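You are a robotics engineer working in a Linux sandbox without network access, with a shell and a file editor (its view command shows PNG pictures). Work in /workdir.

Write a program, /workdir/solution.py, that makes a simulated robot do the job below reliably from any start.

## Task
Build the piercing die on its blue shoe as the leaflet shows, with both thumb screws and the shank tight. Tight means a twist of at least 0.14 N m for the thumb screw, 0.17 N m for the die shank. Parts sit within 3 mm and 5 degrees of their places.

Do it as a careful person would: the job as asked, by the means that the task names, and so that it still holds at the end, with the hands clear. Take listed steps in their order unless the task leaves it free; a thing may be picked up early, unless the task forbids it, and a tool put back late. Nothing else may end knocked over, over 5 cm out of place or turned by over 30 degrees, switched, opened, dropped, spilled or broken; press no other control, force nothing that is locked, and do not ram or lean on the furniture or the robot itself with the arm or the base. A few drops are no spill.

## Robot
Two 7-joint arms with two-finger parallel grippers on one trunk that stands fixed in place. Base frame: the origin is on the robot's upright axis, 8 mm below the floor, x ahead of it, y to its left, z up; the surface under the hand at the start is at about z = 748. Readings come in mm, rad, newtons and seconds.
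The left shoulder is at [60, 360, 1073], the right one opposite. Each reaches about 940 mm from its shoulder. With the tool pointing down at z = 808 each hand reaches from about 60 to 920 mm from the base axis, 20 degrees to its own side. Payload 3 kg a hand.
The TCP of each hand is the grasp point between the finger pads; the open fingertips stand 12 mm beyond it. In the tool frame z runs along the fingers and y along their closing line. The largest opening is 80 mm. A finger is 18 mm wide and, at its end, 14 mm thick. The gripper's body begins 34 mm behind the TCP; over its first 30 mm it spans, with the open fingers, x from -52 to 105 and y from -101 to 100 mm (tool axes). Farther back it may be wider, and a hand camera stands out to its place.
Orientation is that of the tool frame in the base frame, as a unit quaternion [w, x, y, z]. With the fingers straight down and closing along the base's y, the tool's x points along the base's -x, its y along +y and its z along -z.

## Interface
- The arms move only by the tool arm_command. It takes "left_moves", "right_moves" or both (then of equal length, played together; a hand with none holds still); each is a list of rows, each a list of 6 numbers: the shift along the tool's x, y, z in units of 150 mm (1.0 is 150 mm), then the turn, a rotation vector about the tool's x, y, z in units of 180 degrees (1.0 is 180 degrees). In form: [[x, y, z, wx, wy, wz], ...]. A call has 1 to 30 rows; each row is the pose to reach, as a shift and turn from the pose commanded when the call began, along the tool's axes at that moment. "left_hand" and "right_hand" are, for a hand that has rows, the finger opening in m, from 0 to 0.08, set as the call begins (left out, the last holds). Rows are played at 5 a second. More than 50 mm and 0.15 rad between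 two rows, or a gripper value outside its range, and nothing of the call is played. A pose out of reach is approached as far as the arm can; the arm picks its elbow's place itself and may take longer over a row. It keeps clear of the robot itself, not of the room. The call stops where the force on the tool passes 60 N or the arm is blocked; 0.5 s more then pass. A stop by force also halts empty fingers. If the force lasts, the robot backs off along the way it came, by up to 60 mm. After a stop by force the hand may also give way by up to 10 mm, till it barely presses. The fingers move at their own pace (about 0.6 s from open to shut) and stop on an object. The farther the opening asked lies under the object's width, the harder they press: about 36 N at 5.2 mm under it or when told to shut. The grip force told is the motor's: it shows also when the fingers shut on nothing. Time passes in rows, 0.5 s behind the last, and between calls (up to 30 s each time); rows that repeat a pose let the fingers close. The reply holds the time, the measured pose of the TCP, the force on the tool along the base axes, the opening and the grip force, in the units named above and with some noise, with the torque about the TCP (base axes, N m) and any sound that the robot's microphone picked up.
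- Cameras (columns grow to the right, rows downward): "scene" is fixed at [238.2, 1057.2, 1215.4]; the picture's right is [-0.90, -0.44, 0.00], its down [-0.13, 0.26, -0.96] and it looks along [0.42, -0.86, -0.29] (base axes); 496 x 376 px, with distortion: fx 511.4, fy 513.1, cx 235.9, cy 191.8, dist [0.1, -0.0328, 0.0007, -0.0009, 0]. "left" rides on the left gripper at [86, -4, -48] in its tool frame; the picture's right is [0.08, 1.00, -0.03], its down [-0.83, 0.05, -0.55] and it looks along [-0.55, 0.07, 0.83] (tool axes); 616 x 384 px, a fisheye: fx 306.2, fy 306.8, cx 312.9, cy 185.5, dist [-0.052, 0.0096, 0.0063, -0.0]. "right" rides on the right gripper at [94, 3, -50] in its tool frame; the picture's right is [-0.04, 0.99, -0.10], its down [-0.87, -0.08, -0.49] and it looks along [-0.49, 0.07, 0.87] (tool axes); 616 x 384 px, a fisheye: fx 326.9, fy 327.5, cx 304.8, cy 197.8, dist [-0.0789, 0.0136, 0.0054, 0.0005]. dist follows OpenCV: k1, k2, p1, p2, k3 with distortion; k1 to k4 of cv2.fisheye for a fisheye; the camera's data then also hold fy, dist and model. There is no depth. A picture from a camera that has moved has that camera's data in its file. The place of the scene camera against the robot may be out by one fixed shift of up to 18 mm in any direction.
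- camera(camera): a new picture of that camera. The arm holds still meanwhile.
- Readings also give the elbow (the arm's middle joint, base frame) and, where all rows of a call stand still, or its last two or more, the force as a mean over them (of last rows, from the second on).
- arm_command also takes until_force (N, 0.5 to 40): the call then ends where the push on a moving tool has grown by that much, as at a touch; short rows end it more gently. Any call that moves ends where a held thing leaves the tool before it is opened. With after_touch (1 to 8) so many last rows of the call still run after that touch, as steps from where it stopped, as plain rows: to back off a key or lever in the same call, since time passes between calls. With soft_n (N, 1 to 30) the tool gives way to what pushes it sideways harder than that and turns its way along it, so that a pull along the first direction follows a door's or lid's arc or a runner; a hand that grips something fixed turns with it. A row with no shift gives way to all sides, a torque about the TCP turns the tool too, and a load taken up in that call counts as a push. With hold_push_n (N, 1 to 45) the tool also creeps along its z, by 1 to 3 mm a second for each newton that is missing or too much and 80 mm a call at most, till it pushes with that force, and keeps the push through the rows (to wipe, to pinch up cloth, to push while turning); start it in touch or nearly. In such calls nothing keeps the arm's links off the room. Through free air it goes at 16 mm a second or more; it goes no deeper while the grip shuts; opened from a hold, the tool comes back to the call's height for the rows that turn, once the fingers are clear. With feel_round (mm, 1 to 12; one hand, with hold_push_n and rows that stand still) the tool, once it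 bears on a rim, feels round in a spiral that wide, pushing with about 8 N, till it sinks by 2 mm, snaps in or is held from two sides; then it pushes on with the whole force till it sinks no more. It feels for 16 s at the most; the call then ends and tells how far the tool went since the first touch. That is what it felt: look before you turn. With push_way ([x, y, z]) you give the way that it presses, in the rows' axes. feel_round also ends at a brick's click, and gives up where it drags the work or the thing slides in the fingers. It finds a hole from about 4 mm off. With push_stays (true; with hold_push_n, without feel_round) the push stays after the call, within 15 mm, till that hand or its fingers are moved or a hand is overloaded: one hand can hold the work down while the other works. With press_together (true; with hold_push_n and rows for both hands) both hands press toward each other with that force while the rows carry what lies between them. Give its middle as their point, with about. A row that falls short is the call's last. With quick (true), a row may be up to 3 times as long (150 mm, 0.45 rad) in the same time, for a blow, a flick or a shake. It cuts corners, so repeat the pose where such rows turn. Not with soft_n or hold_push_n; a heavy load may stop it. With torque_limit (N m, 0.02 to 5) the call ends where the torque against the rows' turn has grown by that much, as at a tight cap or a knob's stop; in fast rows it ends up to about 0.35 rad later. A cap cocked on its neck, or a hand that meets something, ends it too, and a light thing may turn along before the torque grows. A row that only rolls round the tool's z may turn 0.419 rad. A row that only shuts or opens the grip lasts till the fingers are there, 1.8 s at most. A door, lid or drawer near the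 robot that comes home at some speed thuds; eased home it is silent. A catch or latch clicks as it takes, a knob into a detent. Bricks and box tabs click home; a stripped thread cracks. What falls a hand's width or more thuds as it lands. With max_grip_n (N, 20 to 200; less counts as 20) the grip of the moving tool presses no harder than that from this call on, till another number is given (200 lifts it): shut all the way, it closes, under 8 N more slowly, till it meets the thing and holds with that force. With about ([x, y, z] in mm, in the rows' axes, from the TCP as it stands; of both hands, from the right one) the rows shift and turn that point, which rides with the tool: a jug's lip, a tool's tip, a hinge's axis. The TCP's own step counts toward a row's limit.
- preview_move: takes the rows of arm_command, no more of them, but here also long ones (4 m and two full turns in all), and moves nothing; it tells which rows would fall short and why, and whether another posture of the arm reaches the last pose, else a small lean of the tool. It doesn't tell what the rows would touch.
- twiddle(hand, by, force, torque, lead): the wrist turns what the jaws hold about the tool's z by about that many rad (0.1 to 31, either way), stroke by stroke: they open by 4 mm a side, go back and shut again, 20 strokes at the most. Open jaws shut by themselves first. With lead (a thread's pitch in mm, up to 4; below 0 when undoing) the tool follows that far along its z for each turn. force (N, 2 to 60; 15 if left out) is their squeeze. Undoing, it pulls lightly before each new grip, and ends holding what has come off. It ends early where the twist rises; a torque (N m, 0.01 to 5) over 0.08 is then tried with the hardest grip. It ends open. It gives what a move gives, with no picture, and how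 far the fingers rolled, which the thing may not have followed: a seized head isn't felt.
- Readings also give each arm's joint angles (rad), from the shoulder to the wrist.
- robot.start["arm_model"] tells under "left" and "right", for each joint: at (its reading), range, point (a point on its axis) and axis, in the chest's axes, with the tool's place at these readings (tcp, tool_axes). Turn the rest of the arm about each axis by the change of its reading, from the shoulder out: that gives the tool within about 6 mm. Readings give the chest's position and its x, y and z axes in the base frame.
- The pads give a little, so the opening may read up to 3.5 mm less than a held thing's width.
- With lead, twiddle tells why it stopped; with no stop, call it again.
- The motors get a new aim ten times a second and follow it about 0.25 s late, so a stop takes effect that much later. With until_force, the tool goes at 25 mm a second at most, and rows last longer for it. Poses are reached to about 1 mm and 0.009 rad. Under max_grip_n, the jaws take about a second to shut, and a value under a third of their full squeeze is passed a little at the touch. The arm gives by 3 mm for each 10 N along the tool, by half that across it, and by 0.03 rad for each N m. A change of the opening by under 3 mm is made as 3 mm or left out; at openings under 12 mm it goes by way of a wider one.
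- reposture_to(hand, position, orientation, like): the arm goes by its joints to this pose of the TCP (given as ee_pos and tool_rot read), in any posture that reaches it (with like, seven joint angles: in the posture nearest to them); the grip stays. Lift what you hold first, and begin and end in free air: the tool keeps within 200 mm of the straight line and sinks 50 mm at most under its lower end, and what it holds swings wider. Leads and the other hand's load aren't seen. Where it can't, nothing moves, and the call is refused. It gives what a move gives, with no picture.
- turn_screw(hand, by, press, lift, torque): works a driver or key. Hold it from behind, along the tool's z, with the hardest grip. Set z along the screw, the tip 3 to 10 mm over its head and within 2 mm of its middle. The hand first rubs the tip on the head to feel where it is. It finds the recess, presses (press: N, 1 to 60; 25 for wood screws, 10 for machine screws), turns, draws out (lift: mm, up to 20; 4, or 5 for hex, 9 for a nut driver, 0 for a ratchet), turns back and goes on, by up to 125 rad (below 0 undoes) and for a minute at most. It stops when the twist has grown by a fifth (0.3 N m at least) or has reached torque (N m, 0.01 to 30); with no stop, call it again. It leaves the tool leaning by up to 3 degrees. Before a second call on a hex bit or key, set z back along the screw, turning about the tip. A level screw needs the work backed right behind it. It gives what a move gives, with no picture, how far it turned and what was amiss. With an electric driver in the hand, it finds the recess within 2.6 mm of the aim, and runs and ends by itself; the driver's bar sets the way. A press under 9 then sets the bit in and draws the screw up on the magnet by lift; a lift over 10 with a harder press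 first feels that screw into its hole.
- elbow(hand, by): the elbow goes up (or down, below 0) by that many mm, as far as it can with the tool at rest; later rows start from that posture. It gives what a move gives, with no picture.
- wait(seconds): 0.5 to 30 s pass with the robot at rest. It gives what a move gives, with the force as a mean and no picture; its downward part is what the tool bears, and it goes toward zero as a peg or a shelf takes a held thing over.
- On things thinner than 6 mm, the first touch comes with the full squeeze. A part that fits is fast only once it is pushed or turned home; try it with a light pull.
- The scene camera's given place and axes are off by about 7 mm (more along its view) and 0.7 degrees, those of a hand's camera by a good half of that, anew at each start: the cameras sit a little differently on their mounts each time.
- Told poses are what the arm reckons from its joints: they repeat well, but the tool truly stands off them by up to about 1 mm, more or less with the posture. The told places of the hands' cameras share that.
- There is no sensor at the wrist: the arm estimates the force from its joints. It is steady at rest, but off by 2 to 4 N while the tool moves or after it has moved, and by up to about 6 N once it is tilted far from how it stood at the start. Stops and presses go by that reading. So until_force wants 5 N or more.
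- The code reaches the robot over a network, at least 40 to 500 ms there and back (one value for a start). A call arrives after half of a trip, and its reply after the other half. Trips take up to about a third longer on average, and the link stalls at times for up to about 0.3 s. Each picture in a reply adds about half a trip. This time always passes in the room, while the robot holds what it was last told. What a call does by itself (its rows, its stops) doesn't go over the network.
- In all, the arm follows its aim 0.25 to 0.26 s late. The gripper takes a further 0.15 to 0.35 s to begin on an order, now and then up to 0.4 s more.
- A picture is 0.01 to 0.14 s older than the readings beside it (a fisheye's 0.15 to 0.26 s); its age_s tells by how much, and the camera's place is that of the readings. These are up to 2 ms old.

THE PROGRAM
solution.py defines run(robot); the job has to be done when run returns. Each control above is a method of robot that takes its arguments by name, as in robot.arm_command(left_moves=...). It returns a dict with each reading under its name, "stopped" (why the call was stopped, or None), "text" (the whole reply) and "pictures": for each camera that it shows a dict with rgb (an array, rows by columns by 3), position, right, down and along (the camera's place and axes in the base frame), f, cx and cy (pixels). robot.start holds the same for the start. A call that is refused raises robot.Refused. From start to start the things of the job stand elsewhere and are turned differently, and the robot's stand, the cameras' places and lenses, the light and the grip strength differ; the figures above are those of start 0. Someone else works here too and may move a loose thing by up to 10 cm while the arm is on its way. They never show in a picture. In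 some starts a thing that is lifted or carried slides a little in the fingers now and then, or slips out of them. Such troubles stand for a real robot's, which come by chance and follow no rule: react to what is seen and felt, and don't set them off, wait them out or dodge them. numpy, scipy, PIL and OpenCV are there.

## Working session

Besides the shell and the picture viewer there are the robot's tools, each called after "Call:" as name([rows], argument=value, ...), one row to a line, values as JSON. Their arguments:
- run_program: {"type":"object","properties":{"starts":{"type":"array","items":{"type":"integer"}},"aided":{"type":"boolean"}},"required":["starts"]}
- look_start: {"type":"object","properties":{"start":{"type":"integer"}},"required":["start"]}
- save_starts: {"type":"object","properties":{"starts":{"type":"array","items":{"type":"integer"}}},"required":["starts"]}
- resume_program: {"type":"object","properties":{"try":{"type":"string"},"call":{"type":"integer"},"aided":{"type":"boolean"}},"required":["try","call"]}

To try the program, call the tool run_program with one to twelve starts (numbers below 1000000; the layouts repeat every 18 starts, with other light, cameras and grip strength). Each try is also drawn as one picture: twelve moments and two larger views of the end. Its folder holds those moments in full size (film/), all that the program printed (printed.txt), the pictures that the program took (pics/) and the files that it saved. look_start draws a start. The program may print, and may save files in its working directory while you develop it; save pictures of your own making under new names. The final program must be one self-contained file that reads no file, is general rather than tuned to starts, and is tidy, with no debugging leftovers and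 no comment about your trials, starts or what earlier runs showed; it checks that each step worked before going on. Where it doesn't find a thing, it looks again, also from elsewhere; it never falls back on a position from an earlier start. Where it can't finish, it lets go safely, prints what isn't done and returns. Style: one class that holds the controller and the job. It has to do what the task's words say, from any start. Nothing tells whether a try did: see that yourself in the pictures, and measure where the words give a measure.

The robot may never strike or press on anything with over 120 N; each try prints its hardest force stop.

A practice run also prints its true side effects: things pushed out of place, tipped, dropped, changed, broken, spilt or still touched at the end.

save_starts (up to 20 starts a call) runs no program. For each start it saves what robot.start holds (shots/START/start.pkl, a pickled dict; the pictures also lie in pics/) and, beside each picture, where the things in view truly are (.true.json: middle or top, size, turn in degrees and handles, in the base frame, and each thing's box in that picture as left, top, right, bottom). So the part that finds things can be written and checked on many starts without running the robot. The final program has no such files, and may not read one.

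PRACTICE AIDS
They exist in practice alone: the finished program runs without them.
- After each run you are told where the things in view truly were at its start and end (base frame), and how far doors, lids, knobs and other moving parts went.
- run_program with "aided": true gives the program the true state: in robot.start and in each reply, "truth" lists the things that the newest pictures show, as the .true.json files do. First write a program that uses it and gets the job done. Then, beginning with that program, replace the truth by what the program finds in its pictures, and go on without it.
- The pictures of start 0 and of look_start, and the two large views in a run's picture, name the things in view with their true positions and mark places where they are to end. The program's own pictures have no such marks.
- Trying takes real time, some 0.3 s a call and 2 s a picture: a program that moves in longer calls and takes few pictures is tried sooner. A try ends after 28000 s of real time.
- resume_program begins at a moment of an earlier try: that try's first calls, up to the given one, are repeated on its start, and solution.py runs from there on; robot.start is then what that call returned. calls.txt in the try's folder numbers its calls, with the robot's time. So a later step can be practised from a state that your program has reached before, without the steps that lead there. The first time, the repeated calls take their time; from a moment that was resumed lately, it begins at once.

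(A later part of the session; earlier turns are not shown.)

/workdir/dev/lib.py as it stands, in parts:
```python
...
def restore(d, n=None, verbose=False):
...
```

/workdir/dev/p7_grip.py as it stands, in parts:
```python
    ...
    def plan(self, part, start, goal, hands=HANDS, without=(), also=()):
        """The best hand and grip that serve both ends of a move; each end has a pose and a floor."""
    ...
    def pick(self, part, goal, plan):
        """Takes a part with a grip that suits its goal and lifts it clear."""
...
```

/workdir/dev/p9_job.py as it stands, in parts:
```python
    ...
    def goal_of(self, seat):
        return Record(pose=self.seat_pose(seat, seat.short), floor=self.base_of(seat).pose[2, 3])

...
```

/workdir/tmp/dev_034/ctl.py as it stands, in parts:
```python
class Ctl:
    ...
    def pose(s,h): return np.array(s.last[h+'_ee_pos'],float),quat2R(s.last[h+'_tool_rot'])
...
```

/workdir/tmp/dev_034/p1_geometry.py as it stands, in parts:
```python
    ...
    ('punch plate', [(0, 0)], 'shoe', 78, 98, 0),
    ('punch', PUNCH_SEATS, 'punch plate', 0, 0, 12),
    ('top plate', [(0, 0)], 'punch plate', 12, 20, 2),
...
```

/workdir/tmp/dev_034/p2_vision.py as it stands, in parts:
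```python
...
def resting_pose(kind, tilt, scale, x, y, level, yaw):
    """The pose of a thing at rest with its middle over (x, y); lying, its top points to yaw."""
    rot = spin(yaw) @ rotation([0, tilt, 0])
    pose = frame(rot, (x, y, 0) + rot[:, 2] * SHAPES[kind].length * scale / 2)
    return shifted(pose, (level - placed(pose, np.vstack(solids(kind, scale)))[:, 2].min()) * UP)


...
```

```bash
cd /workdir && cat dev/p5_look.py dev/p6_survey.py
```

```text
    # ------------------------------------------------------------------------ looking

    def free_part(self, view, height=None, without=()):
        """The mask of a view less what the hand holds and what stands higher than height."""
        mask = view.free.copy()
        part = self.held[view.hand]
        if part is not None and not any(part is other for other in without):
            for solid in solids(part.kind, self.scale):
                blank_out(mask, project(view, placed(view.tool @ part.grip, solid)), 8)
        for x, y, yaw, half_x, half_y, rounding, top in self.obstacles(without) if height else ():
            if top > height + 2 and half_x < LEAFLET_HALF_WIDTH:
                ring = (rim(half_x, half_y, 30)[:, None] + circle(rounding, 8)).reshape(-1, 3)
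                corners = np.vstack([placed(frame(spin(yaw), (x, y, z)), ring) for z in (height, top)])
                ahead = unit(corners - view.camera[:3, 3]) @ view.camera[:3, 2] > 0.3
                if ahead.any():
                    blank_out(mask, project(view, corners[ahead]), 2)
        return mask

    def bare(self, views, height, ground, without=()):
        """Views in which only what lies unknown on a ground stands out."""
        def one(view):
            free, colours = self.free_part(view, height, without), dict(view.colours)
            if height < self.shoe.pose[2, 3] + 2:
                blank_out(free, project(view, placed(self.shoe.pose, LABEL * self.scale)), 4)
            colours['ground'] = np.max([colours[name] for name in ('bench', *ground)], axis=0)
            colours['yellow'] = colours['yellow'] * (1 - colours['wood'] * ('wood' in ground))
            colours['steel'] = colours['steel'] * (0.3 if 'grey' in ground else 1)
            return Record(**{**vars(view), 'free': free, 'colours': colours})

        return [one(view) for view in views]

    def viewpoint(self, hand, points, heights=(125, 160, 200), unlike=(), like=None, beside=None, room=14, above=0.):
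        """A pose from which the hand's camera sees points well, and otherwise than the views unlike."""
        view = self.latest[hand]
        mount = np.linalg.inv(view.tool) @ view.camera
        blind = free_of_hand(view, self.gap(hand))
        sample_view = Record(**{**vars(view), 'free': blind})
        free = cv2.erode(self.free_part(sample_view), np.ones((15, 15)), borderValue=0)
        middle = points.mean(0)
        offsets = np.vstack([circle(r, n, z) for r, n in ((0, 1), (45, 6), (90, 10), (140, 12), (210, 12))
                             for z in heights])
        like = self.aim[hand] if like is None else like
        rots = np.array([attitude(yaw, lean) for lean in np.radians([-30, -15, 0, 15])
                         for yaw in heading(-like[:3, 0]) + np.radians(np.arange(0, 360, 20))])
        tools = frame(rots[:, None], middle + offsets - (rots @ mount[:3, 3])[:, None]).reshape(-1, 4, 4)
        tools = tools[np.isfinite(self.strain(hand, tools))]
        if not len(tools):
            raise Failure(f'{middle.round()} is too far for the {hand} camera')
        cameras = tools @ mount
        rays = (points - cameras[:, None, :3, 3]) @ cameras[:, :3, :3]
        hidden = 1 - sample(free, to_pixels(view, rays)).mean(1)
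        sight, bearing = cameras[:, :3, 3] - middle, unit(rays.mean(1))
        costs = (0.5 * self.strain(hand, tools) + 8 * hidden + norm(sight) / 150 + 3 * (1 - unit(sight)[:, 2])
                 + 0.5 * (1 - bearing[:, 2]) + 0.5 * norm(tools[:, :3, 2] - like[:3, 2])
                 + (0.15 if unlike else 0.5) * np.abs(self.twist(hand, tools) - self.twist(hand, like)))
        costs += sum(norm(cameras[:, :2, 3] - eye) < 30 for eye in self.vain_eyes) / 2
        if unlike:
            costs -= 1.5 * np.min([0.7 * norm(tools[:, :3, 0] - old.tool[:3, 0])
                                   + norm(tools[:, :3, 2] - old.tool[:3, 2])
                                   + norm(unit(sight) - unit(old.camera[:3, 3] - middle))
                                   + norm(bearing - unit(placed(np.linalg.inv(old.camera), middle)))
                                   for old in unlike], axis=0)
        if beside is not None:
            costs += 4 * np.maximum(0.65 - norm(unit(sight) - unit(beside.camera[:3, 3] - middle)), 0)
        obstacles = self.obstacles()
        body = np.vstack([hand_points(self.gap(hand)), self.load_points(hand)])

        def surcharge(i):
            if (self.clearance(hand, tools[i], body, obstacles) < room
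                    or placed(tools[i], body)[:, 2].min() < max(above, self.safe_height())):
                return np.inf
            lines = points[:, None] + (cameras[i, :3, 3] - points)[:, None] * np.linspace(0.08, 0.8, 16)[:, None]
            blocked = (plan_distance(lines, obstacles) < 1) & (lines[..., 2, None] < obstacles[:, 6])
            return 2 * blocked.any((1, 2)).mean()

        best, _ = self.cheapest(costs, surcharge)
        if best is None:
            raise Failure(f'the {hand} camera cannot be brought over {middle.round()}')
        return tools[best]

    def look(self, hand, points, **wishes):
        for _ in range(3):
            if self.travel(hand, self.viewpoint(hand, points, **wishes)):
                return self.picture(hand)
        raise Failure(f'the {hand} arm does not bring its camera over {points.mean(0).round()}')

    # ------------------------------------------------------------------------ survey

    def overview(self, aside=0.):
        """Eight pictures of the bench from high above."""
        views = []
        for hand in HANDS:
            self.set_gap(hand, 80)
            for x, y in ((560, 390), (670, 370), (670, 80), (560, 100)):
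                place = (x, (y + aside) * SIDE[hand], self.level + 280)
                self.travel(hand, frame(attitude(0, -0.1), place))
                views.append(self.picture(hand))
        return views

    def find_fixtures(self, views, levels):
        """Finds the bench, the leaflet, the shoe and the block, trying some levels of the bench."""
        def search(plan, kind, half_turn):
            yaws = np.radians(np.arange(-half_turn, half_turn, 3) - 90)
            return (matches(plan, stencil(kind, 0, self.scale), yaws, 1) or [(0, 0, 0, 0)])[0]

        plans = [plan_view(views, *WORK_AREA, level, 2.5) for level in levels]
        plan = max(plans, key=lambda plan: search(plan, 'shoe', 90)[0])
        self.level = plan.grid[0, 0, 2]
        green = (plan.layer('bench', (0,)) > 0.7) & (plan.grid[..., 0] < 880)    # farther back, gaps do not show
        green = cv2.morphologyEx(np.uint8(green), cv2.MORPH_OPEN, np.ones((7, 7)))
        patches = cv2.connectedComponents(green)[1]
        front = plan.grid[patches == np.bincount(patches.ravel(), green.ravel()).argmax()][:, :2]
        self.bench = cv2.convexHull(np.float32([*front, *(front + (240, 0))]))[:, 0]
        for thing, half_turn in ((self.leaflet, 45), (self.shoe, 90), (self.block, 180)):
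            score, x, y, yaw = search(plan, thing.kind, half_turn)
            self.note('fixture', thing.kind, score, x, y, np.degrees(yaw).round(), self.level)
            if not score:
                raise Failure(f'the {thing.kind} is not found')
            thing.pose = frame(spin(yaw), (x, y, self.level))
            if thing is not self.leaflet:
                thing.pose = resting_pose(thing.kind, 0, self.scale, x, y, self.level, yaw)

    def inland(self, points):
        """How far points lie inside the edge of the bench."""
        inward = unit(np.roll(self.bench, -1, 0) - self.bench)[:, ::-1] * (-1, 1)
        return reduce(np.minimum, ((points[..., :2] - corner) @ way for corner, way in zip(self.bench, inward)))

    def best_views(self, views, pose, count=3):
        def merit(view):
            ray = view.camera[:3, 3] - pose[:3, 3]
            free = sample(view.free, project(view, pose[:3, 3] + circle(25, 8))[None]).mean()
            return free ** 2 * ray[2] / norm(ray) ** 2

        return sorted(views, key=merit)[-count:]

    def fit_resting(self, views, kind, pose, floor=0., windows=(4, 2, 1), level=True):
        """Fits a thing that rests level or askew. Long lying parts have vague edges, so their colour counts too."""
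        spread = (3, 3, 0.7, 0, 0, 0.06, 0) if level else (3, 3, 3, 0.1, 0.1, 0.06, 0)
        axes = frame(pos=placed(pose, -SHAPES[kind].length / 2 * UP))
        near = min(norm(view.camera[:3, 3] - axes[:3, 3]) for view in views) < 300
        vague = near and SHAPES[kind].plain and SHAPES[kind].length > 30 and abs(pose[2, 2]) < 0.7
        if vague and kind == 'spring':
            views = [coils_closed(view, axes[:3, 3]) for view in views]
        result = fit(views, kind, pose, self.scale, axes, spread, windows, floor)
        if vague:
            shown = [np.prod(coverage(view, kind, result.pose, self.scale)) for view in views]
            result.support, result.supports = max(result.support, min(shown)), np.maximum(result.supports, shown)
        return result

    def fit_upright(self, views, kind, pose, floor, reach):
        """Fits a part that stands in a hole or on its pins, up to reach higher than a pose."""
        poses = [shifted(pose, height * UP) for height in range(0, reach, 3)]
        result = max((fit(views, kind, pose, self.scale, pose, (0.7, 0.7, 1.5, 0, 0, 0.01, 0), (2, 1, 0.6), floor - 1)
                      for pose in poses), key=lambda result: result.support)
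        if kind == 'punch':         # its empty seat is as dark and round as its head, but not as even
            head = placed(result.pose, np.vstack([circle(radius, 8) for radius in (1, 2, 3)]))
            mottle = np.mean([sample(view.colours['light'], project(view, head)[None]).std() for view in views])
            even = 1 - ramp(mottle, 0.08, 0.16)
            result.support, result.supports = even * result.support, even * np.array(result.supports)
        return result

    def slot_pose(self, slot, kind):
        return self.block.pose @ frame(pos=np.r_[slot, SHAPES[kind].length - SLOT_DEPTH] * self.scale)

    def find_rack_parts(self, views):
        """The posts, dowels and punches in the block; the punches are the darker pins."""
        def brightness(slot):
            pose = self.slot_pose(slot, 'punch')
            points = placed(pose, np.vstack([circle(3, 6, z) for z in (-1, -4, -10)]))
            return np.mean([sample(view.colours['light'], project(view, points)[None])
                            for view in self.best_views(views, pose, 2)])

        self.block.pose = self.fit_resting(self.best_views(views, self.block.pose), 'block', self.block.pose).pose
        pins = sorted(PIN_SLOTS, key=brightness)
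        self.note('pins', np.array([brightness(slot) for slot in pins]))
        for kind, slots in (('post', SLOTS['post']), ('punch', pins[:2]), ('dowel', pins[2:])):
            for part, slot in zip(self.loose_parts(kind), slots):
                part.pose, part.floor, part.ground = self.slot_pose(slot, kind), self.block.pose[2, 3], ['wood']

    def loose_parts(self, *kinds):
        return [part for part in self.parts if part.seat is None and (not kinds or part.kind in kinds)]

    def lost_parts(self):
        return [part for part in self.parts if part.pose is None]

    def resting_fit(self, views, kind, tilt, x, y, floor, yaw):
        """The best fit of a part that rests near a place: flat, tipped on its thin end or propped on other things."""
        lying = tilt == np.pi / 2
        tilts = {tilt, tipped_tilt(kind) if lying else tilt}
        poses = [resting_pose(kind, t, self.scale, x, y, floor, yaw) for t in tilts]
        result = max((self.fit_resting(views, kind, pose) for pose in poses), key=lambda result: result.support)
        result.floor, obstacles = floor, self.obstacles()
        if any(part.last is not None for part in self.lost_parts()) and (lying or not SHAPES[kind].round):
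            pose = propped(kind, result.pose, self.scale, self.level, obstacles[obstacles[:, 6] < floor + 45])
            askew = self.fit_resting(views, kind, pose, windows=(6, 4, 2, 1), level=False)
            askew.floor = floor + placed(askew.pose - result.pose, -SHAPES[kind].length / 2 * UP)[2]
            if askew.support > result.support + (-0.05 if kind == 'spring' and abs(askew.floor - floor) > 3 else 0.15):
                return askew
        return result

    def on_surface(self, views, surface, kind, count):
        """Poses in which a part may rest on the free places of a surface, each with its merit."""
        views, plan, found = self.bare(views, surface.floor, surface.ground), surface.plan, []
        allowed = self.inland(plan.grid) > 3
        for prism in self.obstacles():
            allowed &= prism[6] < surface.floor + 2 or plan_distance(plan.grid, [prism])[..., 0] > 3
        if surface.thing:
            outside = plan_distance(plan.grid, prisms(surface.thing.kind, surface.thing.pose, self.scale)).min(-1)
            allowed &= outside < (2 if SHAPES[kind].round else SHAPES[kind].size[0] / 2)
        for tilt in resting_tilts(kind):
            yaws = range(0, 180, 3) if not SHAPES[kind].round else range(0, 360, 6) if tilt == np.pi / 2 else [0]
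            for score, x, y, yaw in matches(plan, stencil(kind, tilt, self.scale), np.radians(yaws), count, allowed):
                best = self.best_views(views, resting_pose(kind, tilt, self.scale, x, y, surface.floor, yaw), 2)
                result = self.resting_fit(best, kind, tilt, x, y, surface.floor, yaw)
                alone = max(coverage(view, kind, result.pose, self.scale)[1] for view in best)
                shown = ramp(max(edges.share for edges in result.edges), 0.3, 0.7)
                merit = score ** 0.3 * alone * shown * ramp(result.support, 0.25, 1) * (1 - tilt / 10)
                found.append(Record(merit=merit, kind=kind, pose=result.pose, floor=result.floor, ground=surface.ground,
                                    seat=None))
                self.note('cand', kind, round(tilt), score, result.support, x, y, result.floor - self.level, alone, shown, merit)
        return found

    def in_holes(self, views, kind):
        """The same for a part that has dropped into a slot of the block or onto one of its seats."""
        places = [(self.slot_pose(slot, kind), self.block, None) for slot in SLOTS.get(kind, ())]
        places += [(self.seat_pose(seat), self.base_of(seat), seat) for seat in self.open_seats() if seat.kind == kind]
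        found = []
        for pose, base, seat in places:
            floor, ground = base.pose[2, 3], [SHAPES[base.kind].colour]
            best = self.bare(self.best_views(views, pose, 2), pose[2, 3], ground)
            results = [(self.fit_upright(best, kind, pose, floor, 22), seat)]
            for way in circle(0.8, 8) if kind == 'button' else ():      # it can lie cocked in the mouth of its hole
                cocked = tilted(kind, shifted(pose, SHAPES[kind].length / 2 * UP), self.scale, way)
                results.append((self.fit_resting(best, kind, cocked, floor, (3, 1.5, 0.7), level=False), None))
            for result, seat in results:
                own = max(coverage(view, kind, result.pose, self.scale, floor)[0] for view in best)
                merit = ramp(min(result.supports), 0.45, 0.95) * (SHAPES[kind].colour == 'steel' or ramp(own, 0.3, 0.6))
                found.append(Record(merit=merit, kind=kind, pose=result.pose, floor=floor, ground=ground, seat=seat))
                self.note('cand', kind, 'hole', result.support, result.pose[:3, 3], result.pose[2, 2], own, merit)
        return found

    def find_parts(self, views, surfaces, parts, spare=1, sure=0.25):
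        """Searches surfaces for those parts whose place is not known; gives the doubtful candidates."""
        doubtful = []
        for surface in surfaces:
            cell = 2. if surface.area is WORK_AREA else 1.5
            bare = self.bare(views, surface.floor, surface.ground)
            surface.plan = plan_view(bare, *surface.area, surface.floor, cell)
        for kinds in SEARCH_ORDER:
            missing, found = [part for part in parts if part.kind in kinds and part.pose is None], []
            for kind in {part.kind for part in missing}:
                for surface in surfaces:
                    found += self.on_surface(views, surface, kind, len(missing) + spare)
                if len(surfaces) > 1 and any(part.last is not None for part in missing):
                    found += self.in_holes(views, kind)
            for candidate in sorted(found, key=lambda candidate: -candidate.merit):
                waiting = [part for part in missing if part.kind == candidate.kind and part.pose is None]
                if candidate.merit < sure:
                    doubtful.append(candidate)
                elif waiting and self.is_vacant(candidate):
                    self.adopt(waiting[0], candidate)
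        return sorted(doubtful, key=lambda candidate: -candidate.merit)

    def adopt(self, part, candidate):
        vars(part).update(pose=candidate.pose, floor=candidate.floor, ground=candidate.ground, missed=False)
        self.note('found', candidate.kind, candidate.merit, candidate.pose[:3, 3], candidate.pose[2, 2].round(1), round(candidate.floor - self.level), 'IN SEAT' * bool(candidate.seat))
        if candidate.seat:
            self.occupy(candidate.seat, part)
            candidate.seat.proud = candidate.pose[2, 3] - part.pose[2, 3]

    def is_vacant(self, candidate):
        if candidate.seat:
            return candidate.seat.part is None
        middle = placed(candidate.pose, np.outer((0.2, 0.5), -UP) * SHAPES[candidate.kind].length)
        heights = middle[:, 2:] if abs(candidate.pose[2, 2]) < 0.99 else candidate.floor + 2
        obstacles = self.obstacles()
        return not np.any((plan_distance(middle, obstacles) < 3) & (obstacles[:, 6] > heights))

    def nearer_hand(self, point):
        return min(HANDS, key=lambda hand: norm(self.shoulder[hand] - point))

    def surfaces(self, point, reach):
        """The level places round a point on which the lost parts may rest."""
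        found = [Record(area=around(point, reach), floor=self.level, ground=[], thing=None)]
        for thing in self.bearers([part for part in self.lost_parts() if part.last is not None]):
            if norm(thing.pose[:2, 3] - point[:2]) < (100 if SHAPES[thing.kind].round else reach + 60):
                ground = ['blue', 'wood' if SHAPES[thing.kind].round else SHAPES[thing.kind].colour]
                top = thing.pose[:3, 3]
                found.append(Record(area=around(top, 160), floor=top[2], ground=ground, thing=thing))
        return found

    def search_at(self, point, heights=(140, 170, 200, 240, 280)):
        """Looks for the lost parts round a point: on the bench, on top of things and in their holes."""
        with suppress(Failure):
            views = self.stereo(self.nearer_hand(point), circle(35, 8) + (*point[:2], self.level + 15), heights=heights)
            self.find_parts(views, self.surfaces(point, 170), self.parts, sure=0.3)

    def hiding_places(self):
        """The block, the shoe and points close behind them."""
        return [thing.pose[:3, 3] + reach * way for way in (0, *spin(np.array([0, 1, -1]))[..., 0])
                for thing, reach in ((self.block, 135), (self.shoe, 100))]

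    def notice_moves(self, view):
        """Marks the loose slabs in whose place a picture shows the bare bench."""
        for part in self.loose_parts():
            if part.pose is not None and not SHAPES[part.kind].round and part is not self.held[view.hand]:
                pixels = project(view, placed(part.pose, stencil(part.kind, 0, self.scale)[0][2]))[None]
                part.missed |= (sample(view.free, pixels) * sample(view.colours['bench'], pixels)).mean() > 0.5

    def search_bench(self, views, sure):
        """Finds the lost parts in pictures of the whole bench, with a close look where in doubt."""
        whole = Record(area=WORK_AREA, floor=self.level, ground=[], thing=None)
        visited = [np.zeros(3)]
        for candidate in self.find_parts(views, [whole], self.parts, 3, sure):
            wanted = any(part.kind == candidate.kind for part in self.lost_parts()) and self.is_vacant(candidate)
            if wanted and len(visited) < 9 and norm(np.array(visited) - candidate.pose[:3, 3]).min() > 50:
                visited.append(placed(candidate.pose, -SHAPES[candidate.kind].length / 2 * UP))
                self.note('visit', candidate.kind, candidate.merit, visited[-1])
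                self.search_at(visited[-1])

    def likely_poses(self, slab, views):
        """Where pictures show a slab on the bench, near where it was and turned much the same."""
        plan = plan_view(views, *around(slab.pose[:3, 3], 230), self.level)
        yaws = heading(slab.pose[:3, 0]) + np.radians(np.arange(-44, 45, 2))
        return [resting_pose(slab.kind, 0, self.scale, x, y, self.level, yaw)
                for _, x, y, yaw in matches(plan, stencil(slab.kind, 0, self.scale)[:2], yaws, 2)] + [slab.pose]

    def calibrate(self, hand):
        """Looks at the shoe from several sides to learn the camera's mount, the scale and the level."""
        views, sightings, guess = [], [], (self.shoe.pose, self.scale)
        points = SHAPES['shoe'].holes * (1.15, 1.15, 0)
        while len(views) < 10 and len(sightings) < 6:
            view = self.look(hand, placed(self.shoe.pose, points), heights=(170, 200, 235), unlike=views, room=25)
            views.append(view)
            result = max((fit([view], 'shoe', pose, self.scale, pose, (8, 8, 0, 0.01, 0.01, 0.05, 0.05),
                              (9, 5, 3, 2, 1, 0.5)) for pose in self.likely_poses(self.shoe, [view])),
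                         key=lambda result: result.support)
            self.note('sighting', result.support)
            view.colours = view.shades = None       # only its pose and edges are needed from here on
            if result.support > 0.7:
                sightings += result.edges
                self.correction[hand], self.shoe.pose, self.scale = adjust_camera(sightings, *guess)
                self.level = self.shoe.pose[2, 3] - SHAPES['shoe'].length * self.scale
        if len(sightings) < 4:
            raise Failure('the shoe is not seen clearly')
        self.note('calibrated', hand, self.correction[hand][:3], np.degrees(self.correction[hand][3:]), self.shoe.pose[:3, 3], np.degrees(heading(self.shoe.pose[:3, 1])), self.scale, self.level)
        return sightings

    def feel_level(self, hand, sightings):
        """Touches the shoe, which tells its height better than pictures do, and calibrates to that."""
        _, tool, gap = self.touch_pose(self.shoe, [hand])
        self.reach(hand, shifted(tool, 12 * UP))
        self.set_gap(hand, gap)
        touched = self.lower(hand, 30)
        self.press(hand, 8, [self.aim[hand]] * 4)
        error = self.fingertip_height(self.tool(hand), gap) - self.shoe.pose[2, 3]
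        self.withdraw(hand)
        self.note('felt level', hand, error, tool[:3, 2], self.level + error)
        if touched and abs(error) < 7:
            felt = shifted(self.shoe.pose, error * UP)
            self.correction[hand], self.shoe.pose, self.scale = adjust_camera(sightings, felt, self.scale, 0.05)
            self.level = self.shoe.pose[2, 3] - SHAPES['shoe'].length * self.scale
        self.note('calibrated', hand, self.correction[hand][:3], np.degrees(self.correction[hand][3:]), self.shoe.pose[:3, 3], self.scale, self.level, [round(t['foot_top_z'][0], 1) for t in self.robot.truth or [] if 'plate' in t['name']])

    def survey(self):
        """Finds the fixtures, calibrates the cameras on the shoe and finds the parts."""
        def label_brightness(pose):
            points = placed(pose, LABEL * self.scale)
            return sum(sample(view.colours['light'], project(view, points)[None]).mean()
                       for view in self.best_views(views, pose))

        def review():
            for view in views:
                view.camera = calibrated(view, self.correction[view.hand])
            measured = self.shoe.pose
            self.find_fixtures(views, [self.level])
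            self.shoe.pose = measured
            self.find_rack_parts(views)

        views = self.overview()
        self.find_fixtures(views, self.level + np.array([-12, -2, 8]))
        sightings = {hand: self.calibrate(hand) for hand in HANDS[::-1]}
        review()
        for hand in HANDS:
            with suppress(Failure):
                self.feel_level(hand, sightings.pop(hand))
        review()
        self.shoe.pose = max((self.shoe.pose @ turn for turn in symmetries('shoe')), key=label_brightness)
        self.search_bench(views, 0.33)
```

```bash
cd /workdir && cat dev/lib.py dev/debug.py dev/t_slip.py dev/t_job.py tmp/t41.py; ls runs | tail -30
```

```text
import sys, glob, pickle, os, json
import numpy as np, cv2
from types import SimpleNamespace as Record
np.set_printoptions(precision=2, suppress=True, linewidth=200)
src = ''.join(open(f).read() for f in sorted(glob.glob('/workdir/dev/p[1-9]*.py')))
exec(src, globals())
sys.path.insert(0, '/workdir/dev')
from sheet import sheet
_G = {}
def load(path, correction=None):
    d, state, truth = pickle.load(open(path, 'rb'))
    v = Record(**d); v.rgb = cv2.imdecode(v.rgb, 1)
    if correction is not None: v.camera = calibrated(v, correction[v.hand]) if correction[v.hand] is not None else v.told
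    elif state['correction'][v.hand] is None: v.camera = v.told
    v.shades, v.grain = shades(v.rgb)
    v.free = free_of_hand(v, v.gap)
    if not hasattr(v, 'green'):
        key = os.path.dirname(path), v.hand
        if key not in _G:
            for f in sorted(glob.glob(key[0] + '/*.pkl'))[2::4]:
                w = Record(**pickle.load(open(f, 'rb'))[0])
                if w.hand == v.hand: w.rgb = cv2.imdecode(w.rgb, 1); w.free = free_of_hand(w, w.gap); _G[key] = bench_green(w); break
        v.green = _G[key]
    v.colours = {k: np.float16(x) for k, x in colours(v).items()}; v.state = state; v.truth = truth
    return v
def load_run(d, final=True):
    files = sorted(glob.glob(d + '/v/*.pkl'))
    st = pickle.load(open(files[-1], 'rb'))[1]
    return [load(f, st['correction'] if final else None) for f in files], Record(**st)
def ortho(v, pose, hx, hy, res=0.4):
    xs = np.arange(-hx, hx, res); ys = np.arange(hy, -hy, -res)
    g = np.stack(list(np.meshgrid(xs, ys)) + [np.zeros((len(ys), len(xs)))], -1)
    return sample(v.rgb, project(v, g @ pose[:3, :3].T + pose[:3, 3]))
NAMES = {'dowel pin': 'dowel', 'guide post': 'post', 'die plate': 'die plate', 'die button': 'button', 'stripper plate': 'stripper',
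         'lift spring': 'spring', 'punch plate': 'punch plate', 'headed punch': 'punch', 'top plate': 'top plate', 'stop pin': 'stop pin', 'thumb screw': 'screw', 'die shank': 'shank'}
import collections; NAMES = collections.defaultdict(lambda: 'other', NAMES)
def truths(views):
    out = {}
    for v in views:
        t = v.truth
        if isinstance(t, dict): t = t.get('things', t)
        for x in t or []:
            out[(x['name'], tuple(np.round(np.array(x['centre'][:2]) / 6)))] = x
    res = []
    for x in out.values():
        if not any(y['name'] == x['name'] and norm(np.array(y['centre']) - x['centre']) < 4 for y in res): res.append(x)
    return res
def crop(v, kind, pose, scale, size=250, draw=True, margin=1.15, edges=None):
    shape = SHAPES[kind]
    eye = placed(np.linalg.inv(pose), v.camera[:3, 3]) / scale
    pts = (turned_outline(shape, eye) if shape.round else slab_outline(shape))[0]
    px = project(v, placed(pose, pts * scale))
    c = (px.max(0) + px.min(0)) / 2; z = size / (max(np.ptp(px, axis=0)) * margin + 12)
    M = np.array([[z, 0, size / 2 - z * c[0]], [0, z, size / 2 - z * c[1]]])
    rgb = (255 * (v.rgb / 255.) ** 0.7 * (0.75 + 0.25 * v.free[..., None])).astype('uint8')
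    im = cv2.warpAffine(rgb, M, (size, size), flags=cv2.INTER_CUBIC)
    if draw:
        for p in px * z + M[:, 2]: cv2.circle(im, tuple((p * 16).round().astype(int)), 12, (255, 0, 255), -1, cv2.LINE_AA, 4)
    if edges is not None:
        for p in edges.pixels * z + M[:, 2]: cv2.circle(im, tuple((p * 16).round().astype(int)), 10, (0, 255, 255), -1, cv2.LINE_AA, 4)
    return im
def closes(d):
    out = {}
    for l in open(d + '/log.txt'):
        if ' close ' in l:
            n, i = map(int, l.split()[-2:]); out.setdefault(i, []).append(load(f'{d}/v/{n:04d}.pkl'))
    return out
def restore(d, n=None, verbose=False):
    files = sorted(glob.glob(f'{d}/c/*.pkl'))
    f = (files[0] if files else sorted(glob.glob(d + '/v/*.pkl'))[-1]) if n is None else f'{d}/v/{n:04d}.pkl' if os.path.exists(f'{d}/v/{n:04d}.pkl') else f'{d}/c/{n:04d}.pkl'
    state = pickle.load(open(f, 'rb'))[1]
    for p in state['parts']:
        for k, x in dict(ground='bench', missed=False, last=None, width=None).items(): vars(p).setdefault(k, x)
        if not isinstance(p.ground, list): p.ground = ['wood'] if p.ground is None else [] if p.ground == 'bench' else [p.ground]
    b = DieBuilder.__new__(DieBuilder); vars(b).update(state); b.note = print if verbose else (lambda *a: None)
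    b.latest = {}; vars(b).setdefault('eyes', []); vars(b).setdefault('vain_eyes', [])
    for f in sorted(glob.glob(d + '/v/*.pkl'))[:5:4]:
        v = load(f, b.correction); b.latest[v.hand] = v
    return b
def hand_truth(d):
    """per held picture: truth centre minus believed centre (tool axes), truth tilt minus believed tilt"""
    out = []
    for f in sorted(glob.glob(d + '/v/*.pkl')):
        v, st, T = pickle.load(open(f, 'rb')); part = st['held'][v['hand']]
        if part is None or not T: continue
        pose = v['tool'] @ part.grip; c = placed(pose, (0, 0, -SHAPES[part.kind].length * st['scale'] / 2))
        t = min(T, key=lambda t: norm(t['centre'] - c))
        if norm(t['centre'] - c) < 25: out.append((v['n'], part.kind, (t['centre'] - c) @ v['tool'][:3, :3], t['tilt'] - np.degrees(np.arccos(pose[2, 2].clip(-1, 1)))))
    return out
def draw_map(b, extra=(), lo=(430, -620), hi=(1060, 620), z=0.8):
    im = np.full((int((hi[0] - lo[0]) * z), int((hi[1] - lo[1]) * z), 3), 255, np.uint8)
    px = lambda p: np.c_[(hi[1] - p[:, 1]) * z, (hi[0] - p[:, 0]) * z].round().astype(np.int32)
    cv2.polylines(im, [px(b.bench)], True, (0, 160, 0))
    for t in b.things:
        if t.pose is None: continue
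        for x, y, yaw, hx, hy, r, top in prisms(t.kind, t.pose, b.scale)[:1 if t.kind == 'leaflet' else 9]:
            ring = (rim(hx, hy, 30)[:, None] + circle(r, 12)).reshape(-1, 3)
            cv2.polylines(im, [cv2.convexHull(px(placed(frame(spin(yaw), (x, y, 0)), ring)))], True, (0, 0, 0), 1, cv2.LINE_AA)
        if t.kind not in ('dowel', 'punch'): cv2.putText(im, t.kind[:7], tuple(px(t.pose[None, :3, 3])[0] + (10, 0)), 0, 0.35, (200, 0, 0), 1, cv2.LINE_AA)
    for h in HANDS: cv2.circle(im, tuple(px(b.shoulder[h][None])[0]), int(755 * z), (150, 150, 255))
    for p in extra: cv2.polylines(im, [px(p)], True, (0, 0, 255))
    return im
def tidy_pic(f):
    p = json.load(open(f[:-3] + 'json')); p['rgb'] = cv2.imread(f)[..., ::-1].copy(); return p
def tidy_view(d, n, gap=80, correction=np.zeros(6)):
    fs = sorted(glob.glob(f'/workdir/runs/{d}/pics/*.png'), key=lambda f: int(f.split('/')[-1].split('_')[0]))
    f = next(f for f in fs if int(f.split('/')[-1].split('_')[0]) >= n and 'scene' not in f); hand = f.split('_')[-1][:-4]
    first = [g for g in fs if g.endswith(hand + '.png') and int(g.split('/')[-1].split('_')[0]) > 0][0]
    tool0 = frame(attitude(0, -0.1), (560, 390 * SIDE[hand], 1025))
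    v0 = make_view(tidy_pic(first), hand, tool0, 80, None, None)
    told = make_view(tidy_pic(f), hand, tool0, 80, None, v0.green).told
    return make_view(tidy_pic(f), hand, told @ np.linalg.inv(v0.told) @ tool0, gap, correction, v0.green)
def staged(src, level, scale, x, y, yaw, filled, loose={}):
    """a builder like that of debug run src, with the shoe elsewhere and the first seats filled"""
    b = restore('/workdir/runs/' + src); dz = level - b.level; b.level, b.scale = level, scale
    for t in b.things:
        if t.pose is not None: t.pose = shifted(t.pose, dz * UP)
        if getattr(t, 'floor', None): t.floor += dz
    b.shoe.pose = resting_pose('shoe', 0, scale, x, y, level, np.radians(yaw))
    for seat in b.seats[:filled]: b.occupy(seat, b.loose_parts(seat.kind)[0]); seat.proud = 0
    b.unreached = {h: [] for h in HANDS}
    return b
def tidy_survey(d, verbose=False):
    """replays the survey of a tidy run on its recorded pictures (without the touch)"""
    ns = sorted({int(f.split('/')[-1].split('_')[0]) for f in glob.glob(f'/workdir/runs/{d}/pics/*.png')})[1:]
    b = restore('/workdir/runs/029_start305', verbose=verbose); it = iter(ns)
    for t in b.things: t.pose = None
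    b.correction = {h: None for h in HANDS}; b.level, b.scale = BENCH_LEVEL, 0.96
    b.picture = b.look = lambda hand, *a, **k: tidy_view(d, next(it), 80, b.correction[hand])
    b.set_gap = b.travel = b.feel_level = lambda *a: True; b.search_at = lambda *a, **k: None
    b.survey()
    for k in ('picture', 'look', 'set_gap', 'travel', 'feel_level', 'search_at'): delattr(b, k)
    return b

# ======== debug harness (not in the final file)
import pickle, time, traceback
np.set_printoptions(precision=2, suppress=True, linewidth=200)
_LOG = open('log.txt', 'w'); _T0 = time.time()
def _fmt(a):
    if isinstance(a, (float, np.floating)): return f'{a:.3f}'
    return str(a)
def _note(self, *a):
    print(f'[{self.robot.n} t{self.reading["time"]:.0f} r{time.time()-_T0:.0f}]', *map(_fmt, a), file=_LOG, flush=True)
DieBuilder.note = _note
class Spy:
    def __init__(s, robot):
        s.r = robot; s.start = robot.start; s.Refused = robot.Refused; s.n = 0; s.truth = robot.start.get('truth')
        s.f = open('trace.txt', 'w')
    def __getattr__(s, name):
        def call(**kw):
            r = getattr(s.r, name)(**kw); s.n += 1
            if 'truth' in r: s.truth = r['truth']
            if isinstance(s.truth, dict): s.truth = s.truth.get('things')
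            h = kw.get('hand') or ('left' if 'left_moves' in kw else 'right')
            o = {k: (len(v) if k.endswith('moves') else v) for k, v in kw.items()}
            extra = [l for l in r['text'].split('\n') if l.split(':')[0] not in s.start and 'joints allow' not in l and 'mean force' not in l and 'so far' not in l]
            st = '' if name in ('camera', 'preview_move') else f"t{r['time']} {r[h+'_ee_pos']} F{r[h+'_contact_force']} M{r[h+'_moment']} gap {r[h+'_finger_gap']} {r[h+'_gripper_force']} q7 {r[h+'_joint angles'][6]}"
            print(s.n, name, o, st, ' | '.join(e[:230] for e in extra), file=s.f, flush=True)
            return r
        return call
_picture = DieBuilder.picture
def _pic(self, hand):
    v = _picture(self, hand); v.n = self.robot.n
    import os; os.makedirs('v', exist_ok=True)
    state = {k: x for k, x in vars(self).items() if k not in ('robot', 'latest')}
    d = {k: x for k, x in vars(v).items() if k not in ('free', 'shades', 'colours')}
    d['rgb'] = cv2.imencode('.png', v.rgb)[1]
    pickle.dump((d, state, self.robot.truth), open(f'v/{v.n:04d}.pkl', 'wb'))
    return v
DieBuilder.picture = _pic

def _checkpoint(self, name):
    import os; os.makedirs('c', exist_ok=True)
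    state = {k: x for k, x in vars(self).items() if k not in ('robot', 'latest')}
    pickle.dump((self.robot.n, state), open(f'c/{self.robot.n:04d}.pkl', 'wb'))
    self.note('CHECKPOINT', name)
DieBuilder.checkpoint = _checkpoint
def _restore(robot, blob):
    import base64, zlib
    n, state = pickle.loads(zlib.decompress(base64.b64decode(blob)))
    b = DieBuilder.__new__(DieBuilder); vars(b).update(state)
    b.robot = Spy(robot); b.robot.n = n; b.robot.start = state['reading']; b.latest = {}
    for h in HANDS: b.picture(h)
    return b
RESUME = None
def _spy_on(self, hand, seat):
    self.picture(hand)
    return [(t['name'][:5], t['centre'][:2], round(t['foot_top_z'][1] - seat.part.pose[2, 3], 1), t['yaw']) for t in self.robot.truth or [] if (seat.kind in t['name'] and norm(np.array(t['centre'][:2]) - seat.part.pose[:2, 3]) < 15) or seat.base in t['name']]
DieBuilder.spy_on = _spy_on
def _true_top(self):
    T = self.robot.truth or []; c0 = self.shoe.pose[:3, 3]
    get = lambda *N: [t for t in T if t['name'] in N and norm((t['centre'] - c0)[:2]) < 150]
    lo = get('die shoe', 'die plate', 'stripper plate'); hi = get('punch plate', 'top plate', 'die shank')
    yaws = [t['yaw'] % 180 for t in get('die plate', 'stripper plate', 'punch plate', 'top plate')] + [t['yaw'] for t in get('die shank')]
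    for k in ('thumb screw', 'dowel pin'):
        if len(get(k)) == 2: lo += get(k)
    if len(get('headed punch')) == 2: hi += get('headed punch')
    if lo: self.lo = np.mean([t['centre'] for t in lo], 0)
    if not hi or not hasattr(self, 'lo'): return None
    return f"true {((np.mean([t['centre'] for t in hi], 0) - self.lo) @ self.shoe.pose[:3, :3])[:2]} lo {self.lo[:2]} yaws {yaws} z {[t['centre'][2] for t in hi]}"
DieBuilder.true_top = _true_top
LAST = 99
_rng = np.random.default_rng()
_play, _pick = DieBuilder.play, DieBuilder.pick
P = {'post': 0.3, 'die plate': 0.3, 'punch': 0.3, 'dowel': 0.25, 'spring': 0.9}
def pick2(self, part, goal, plan):
    self.slip = int(_rng.integers(4, 26)) if not getattr(part, 'slipped', 0) and _rng.random() < P.get(part.kind, 0.25) else None
    _pick(self, part, goal, plan)
def play2(self, hand, poses, **options):
    part = self.held[hand]
    if part is not None and not options and getattr(self, 'slip', None) is not None:
        k = self.slip; self.slip -= len(poses)
        if self.slip < 0:
            self.slip = None; part.slipped = 1
            if k: _play(self, hand, poses[:k])
            _play(self, hand, poses[k:k + 4], **{hand + '_hand': (part.width + 8) / 1000})
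            self.note('INJECT', part.kind, self.tool(hand)[:3, 3], placed(self.tool(hand), self.load_points(hand))[:, 2].min() - self.level)
            self.set_gap(hand, 0); self.set_gap(hand, 0)
    return _play(self, hand, poses, **options)
DieBuilder.play, DieBuilder.pick = play2, pick2
DieBuilder.tighten = lambda self, seat: None
def run(robot):
    b = DieBuilder(Spy(robot))
    try:
        b.attempt(b.survey, tries=2); b.checkpoint('survey'); home = b.shoe.pose
        def guarded(step, *a):
            try:
                b.attempt(step, *a, tries=6); return True
            except (Failure, robot.Refused) as f:
                b.note('GIVEUP', f)
                with suppress(Failure): b.let_go()
                b.parts = [p for p in b.parts if p.pose is not None]
        guarded(b.bring_shoe_near) or guarded(b.bring_shoe_near)
        for seat in b.seats:
            if any(s.part is None and (s.kind == seat.base or (s.kind, seat.kind) in (('post', 'spring'), ('spring', 'punch plate'))) for s in b.seats) or not b.loose_parts(seat.kind): continue
            b.checkpoint(seat.kind); guarded(b.complete, seat)
        guarded(b.drag, b.shoe, home, 22, False)
    except Exception:
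        b.note(traceback.format_exc())
    import resource; b.note('MEM', resource.getrusage(0).ru_maxrss // 1000)
def run(robot):
    b = DieBuilder(Spy(robot))
    try:
        b.run()
    except Exception:
        b.note(traceback.format_exc())
LAST = 99
exec(open('/workdir/dev/lib.py').read())
import time
b=restore('runs/035_start1032',1044); seat=b.seats[14]; part=next(p for p in b.parts if p.pose is None)
part.pose=resting_pose('punch',np.pi/2,b.scale,625,418,b.level+23.5,-0.1); part.floor=b.level+23.5
goal=b.goal_of(seat); f=lambda p:p and (p.hand,round(p.cost,1),p.pick[:3,2],p.width)
print(f(b.plan(part,part,part)))
for s in b.free_spots(part,()): print(s.pose[:2,3].round(),s.pose[:2,2],f(b.plan(part,part,s)),f(b.plan(part,s,goal)))
for sl in (30,37.5,45,52.5,60):
    t,c=side_grips('punch',b.scale,np.radians(sl)); print(sl,len(t),c[:1])
029_start292
029_start293
029_start295
029_start297
029_start299
029_start305
030_start1016
030_start188
030_start220
031_start1016
032_start1016
033_start1016
034_start1025
034_start1026
034_start1027
034_start1028
034_start1029
034_start1030
034_start1031
034_start1032
034_start1034
035_start1032
035_start310
035_start311
035_start312
035_start313
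035_start314
035_start315
035_start316
035_start317
```

```bash
cd /workdir && cp -r dev tmp/dev_035b && sed -i "s/('punch', PUNCH_SEATS, 'punch plate', 0, 0, 12)/('punch', PUNCH_SEATS, 'punch plate', 0, 0, 19)/" dev/p1_geometry.py && time python tmp/t41.py; ls runs/035_start310/c runs/029_start305/c; cat dev/p2_vision.py | sed -n 150,245p
```

```text
('left', np.float64(1.8), array([ 0., -0., -1.]), np.float64(45.15752352626509))
[613. 209.] [1. 0.] ('left', np.float64(1.8), array([ 0., -0., -1.]), np.float64(45.15752352626509)) None
[613. 239.] [1. 0.] ('left', np.float64(1.8), array([ 0., -0., -1.]), np.float64(45.15752352626509)) None
[531. 523.] [0.71 0.71] ('left', np.float64(1.8), array([ 0., -0., -1.]), np.float64(45.15752352626509)) None
[606. 225.] [0.71 0.71] ('left', np.float64(1.8), array([ 0., -0., -1.]), np.float64(45.15752352626509)) None
[575. 232.] [0. 1.] ('left', np.float64(1.8), array([ 0., -0., -1.]), np.float64(45.15752352626509)) None
[500. 530.] [0. 1.] ('left', np.float64(1.8), array([ 0., -0., -1.]), np.float64(45.15752352626509)) None
[559. 240.] [-0.71  0.71] ('left', np.float64(1.9), array([ 0., -0., -1.]), np.float64(45.15752352626509)) None
[499. 523.] [-0.71  0.71] ('left', np.float64(1.8), array([ 0., -0., -1.]), np.float64(45.15752352626509)) None
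[492. 507.] [-1.  0.] ('left', np.float64(1.9), array([ 0., -0., -1.]), np.float64(45.15752352626509)) None
[567. 209.] [-1.  0.] ('left', np.float64(2.2), array([ 0., -0., -1.]), np.float64(45.15752352626509)) None
[499. 491.] [-0.71 -0.71] ('left', np.float64(2.3), array([ 0., -0., -1.]), np.float64(45.15752352626509)) None
[574. 193.] [-0.71 -0.71] ('left', np.float64(4.1), array([-0.7 ,  0.07, -0.71]), np.float64(10.79853823454165)) None
[500. 485.] [-0. -1.] ('left', np.float64(2.4), array([ 0., -0., -1.]), np.float64(45.15752352626509)) None
[575. 202.] [-0. -1.] ('left', np.float64(2.0), array([ 0., -0., -1.]), np.float64(45.15752352626509)) None
[591. 208.] [ 0.71 -0.71] ('left', np.float64(1.8), array([ 0., -0., -1.]), np.float64(45.15752352626509)) None
[531. 491.] [ 0.71 -0.71] ('left', np.float64(1.9), array([ 0., -0., -1.]), np.float64(45.15752352626509)) None
30 112 [2.78]
37.5 114 [2.99]
45 111 [3.24]
52.5 115 [3.51]
60 116 [3.81]
runs/029_start305/c:
0094.pkl
0213.pkl
0246.pkl
0284.pkl
0317.pkl
0358.pkl
0404.pkl
0436.pkl
0468.pkl
0595.pkl
0687.pkl
0717.pkl
0747.pkl
0780.pkl
0813.pkl
0850.pkl
0888.pkl
0925.pkl
0960.pkl

runs/035_start310/c:
0079.pkl
0271.pkl
0308.pkl
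0341.pkl
0374.pkl
0439.pkl
0567.pkl
0597.pkl
0628.pkl
0661.pkl
0712.pkl
0741.pkl
0770.pkl
0884.pkl
0920.pkl
0952.pkl
0990.pkl
1024.pkl
1079.pkl
    middle = -SHAPES[kind].length * scale / 2 * UP
    return pose @ frame(rotation(turn), middle) @ frame(pos=-middle)


def stencil(kind, tilt, scale):
    """A thing seen from above: groups of (material, heights, points about its middle)."""
    if kind == 'leaflet':
        xs = np.linspace(-1, 1, 24) * (LEAFLET_HALF_WIDTH - 10)
        ends = np.array([-1, 1]) * (LEAFLET_HALF_WIDTH + 20)
        return [('paper', (6,), lattice(xs, [6 * LEAFLET_SLOPE])),
                ('paper', (70,), lattice(xs, [70 * LEAFLET_SLOPE])),
                ('around ground', (0,), np.vstack([lattice(xs, [-6]), lattice(ends, [0, 3, 6])]))]
    shape = SHAPES[kind]
    top = shape.length * scale
    if not shape.round:
        x, y = shape.size[:2] * scale / 2
        return [(shape.colour, (top,), rim(x - 4, y - 4, x / 6)),
                ('around ground', (0, top), rim(x + 5, y + 5, x / 6)),
                ('hole', (top,), np.vstack([circle(max(r - 3.5, 0), 4) + (u, v, 0)
                                            for u, v, r in shape.holes * scale]))]
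    radius = shape.radius * scale
    steps = [(a * scale, b * scale, r * scale, colour) for a, b, r, colour in shape.steps]
    if tilt != np.pi / 2:
        _, end, r, colour = steps[0]
        heights = (2, -end - 2) if tilt else (top + end + 2, top - 2)
        mirrors = colour == 'steel' and not tilt        # upright steel shows the ground in its flank
        return [(colour, heights[mirrors:], circle(0.7 * r, 12)), ('around ground', (0, top), circle(radius + 4, 16))]
    groups = [(colour, (radius,), lattice(top / 2 + span(a - 2, b + 2, 4), np.array([-1, 0, 1]) * max(r - 4, 0) * 0.7))
              for a, b, r, colour in steps if a - b > 7]
    around = [lattice(top / 2 + span(a - 3, b + 3, 5), (-r - 5, r + 5)) for a, b, r, _ in steps]
    around.append(lattice((-top / 2 - 6, top / 2 + 6), (-3, 0, 3)))
    return groups + [('around ground', (radius,), np.vstack(around))]


def plan_view(views, low, high, level, cell=2.):
    """The pictures merged into maps of a level patch; layer() gives the map of one material."""
    grid = np.stack(np.meshgrid(np.arange(low[0], high[0], cell), np.arange(low[1], high[1], cell),
                                [level], indexing='ij'), -1)[:, :, 0]
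    coarse = cv2.resize(grid, (grid.shape[1] // 3, grid.shape[0] // 3))
    layers = {}

    def one_view(view, material, height):
        points = coarse + UP * height
        ray = view.camera[:3, 3] - points
        pixels, weight = (cv2.resize(values.astype(np.float32), grid.shape[1::-1]) for values in
                          (project(view, points), unit(ray)[..., 2] ** 3 * 300 / norm(ray)))
        weight = weight * sample(view.free, pixels)
        if material != 'hole':
            return sample(view.colours[material], pixels), weight
        brush = np.ones((int(20 / cell) | 1,) * 2)
        dip = cv2.morphologyEx(sample(view.colours['light'], pixels), cv2.MORPH_BLACKHAT, brush)
        return ramp(dip, 0.08, 0.35), weight

    def layer(material, heights):
        """A thing's own material shows at all of its heights, that around it at one at least."""
        key = material, tuple(np.round(heights))
        if key not in layers:
            merge, unseen = (np.max, 0.6) if material.startswith('around') else (np.min, 0.2)
            total, weights = 0.01 * unseen, 0.01
            for view in views:
                values, weight = zip(*(one_view(view, material.split()[-1], h) for h in heights))
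                total, weights = total + np.min(weight, 0) * merge(values, 0), weights + np.min(weight, 0)
            layers[key] = total / weights
        return layers[key]

    return Record(layer=layer, grid=grid, cell=cell)


def matches(plan, groups, yaws, count, allowed=True):
    """The best places (score, x, y, yaw) for a stencil among the allowed cells of a plan."""
    maps = [plan.layer(material, heights) for material, heights, _ in groups]
    extent = max(norm(points).max() for _, _, points in groups)
    stride = 2 if extent > 150 else 1
    near = int(norm(groups[0][2]).min() / plan.cell) + 2
    likely = (cv2.dilate(maps[0], np.ones((2 * near + 1,) * 2)) > 0.35) & allowed
    cells = np.argwhere(likely[::stride, ::stride]) * stride
    pad = int(extent / plan.cell) + 2
    steps = (maps[0].shape[1] + 2 * pad, 1)
    maps = [np.pad(values, pad, constant_values=0.2).ravel() for values in maps]
    index = (cells + pad) @ steps
    best, best_yaw = np.zeros(len(cells)), np.zeros(len(cells))
    for yaw in yaws:
        alive, score = np.arange(len(cells)), np.ones(len(cells))
        for i, (values, (material, _, points)) in enumerate(zip(maps, groups)):
            offsets = np.round((points @ spin(yaw).T)[:, :2] / plan.cell).astype(int) @ steps
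            share = sum(values[index[alive] + offset] for offset in offsets) / len(offsets)
            score = score * share ** (2 if material.startswith('around') else 0.6 if i else 1)
            alive, score = alive[score > 0.06], score[score > 0.06]
        better = score > best[alive]
        best[alive[better]], best_yaw[alive[better]] = score[better], yaw
    found = []
    while len(found) < count and best.max(initial=0) > 0:
        i = best.argmax()
        found.append((best[i], *plan.grid[tuple(cells[i])][:2], best_yaw[i]))
        best[norm(cells - cells[i]) * plan.cell < max(12, extent / 2)] = 0
    return found
real	0m4.220s
user	0m3.836s
sys	0m0.068s
```

```bash
cd /workdir && grep -n "'punch', PUNCH_SEATS" dev/p1_geometry.py && cat > tmp/t42.py <<'E'
exec(open('/workdir/dev/lib.py').read())
b=restore('runs/035_start1032',1044); seat=b.seats[14]; part=next(p for p in b.parts if p.pose is None)
print(seat.kind, seat.short, [ (s.kind, s.part is not None) for s in b.seats])
part.pose=resting_pose('punch',np.pi/2,b.scale,600,250,b.level,np.pi); part.floor=b.level
for seat in b.seats:
  if seat.kind=='punch':
    for short in (12,16,19,22):
        seat.short=short
        goal=b.goal_of(seat); f=lambda p:p and (p.hand,round(p.cost,1),p.pick[:3,2],p.place[:3,2],p.width)
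        print(short, goal.pose[:3,3], goal.floor, f(b.plan(part,part,goal)))
E
python tmp/t42.py
```

```text
80:    ('punch', PUNCH_SEATS, 'punch plate', 0, 0, 19),
punch 12 [('dowel', True), ('dowel', True), ('die plate', True), ('button', True), ('button', True), ('stop pin', True), ('stripper', True), ('screw', True), ('screw', True), ('post', True), ('post', True), ('spring', True), ('spring', True), ('punch plate', True), ('punch', False), ('punch', False), ('top plate', False), ('shank', False)]
12 [699.87  96.7  857.1 ] 845.3198916949801 None
16 [699.87  96.7  861.03] 845.3198916949801 ('right', np.float64(3.7), array([ 0.71, -0.  , -0.71]), array([-0.  ,  0.71, -0.71]), np.float64(10.79853823454165))
19 [699.87  96.7  863.97] 845.3198916949801 ('right', np.float64(3.6), array([ 0.71, -0.  , -0.71]), array([-0.  ,  0.71, -0.71]), np.float64(10.79853823454165))
22 [699.87  96.7  866.92] 845.3198916949801 ('right', np.float64(3.6), array([ 0.71, -0.  , -0.71]), array([ 0.35,  0.61, -0.71]), np.float64(10.79853823454165))
12 [699.9   78.05 857.1 ] 845.3198916949801 None
16 [699.9   78.05 861.03] 845.3198916949801 ('right', np.float64(3.8), array([ 0.71, -0.  , -0.71]), array([ 0.7 ,  0.12, -0.71]), np.float64(10.79853823454165))
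19 [699.9   78.05 863.97] 845.3198916949801 ('right', np.float64(3.6), array([ 0.71, -0.  , -0.71]), array([ 0.7 ,  0.12, -0.71]), np.float64(10.79853823454165))
22 [699.9   78.05 866.92] 845.3198916949801 ('right', np.float64(3.6), array([ 0.71, -0.  , -0.71]), array([ 0.24,  0.66, -0.71]), np.float64(10.79853823454165))
```

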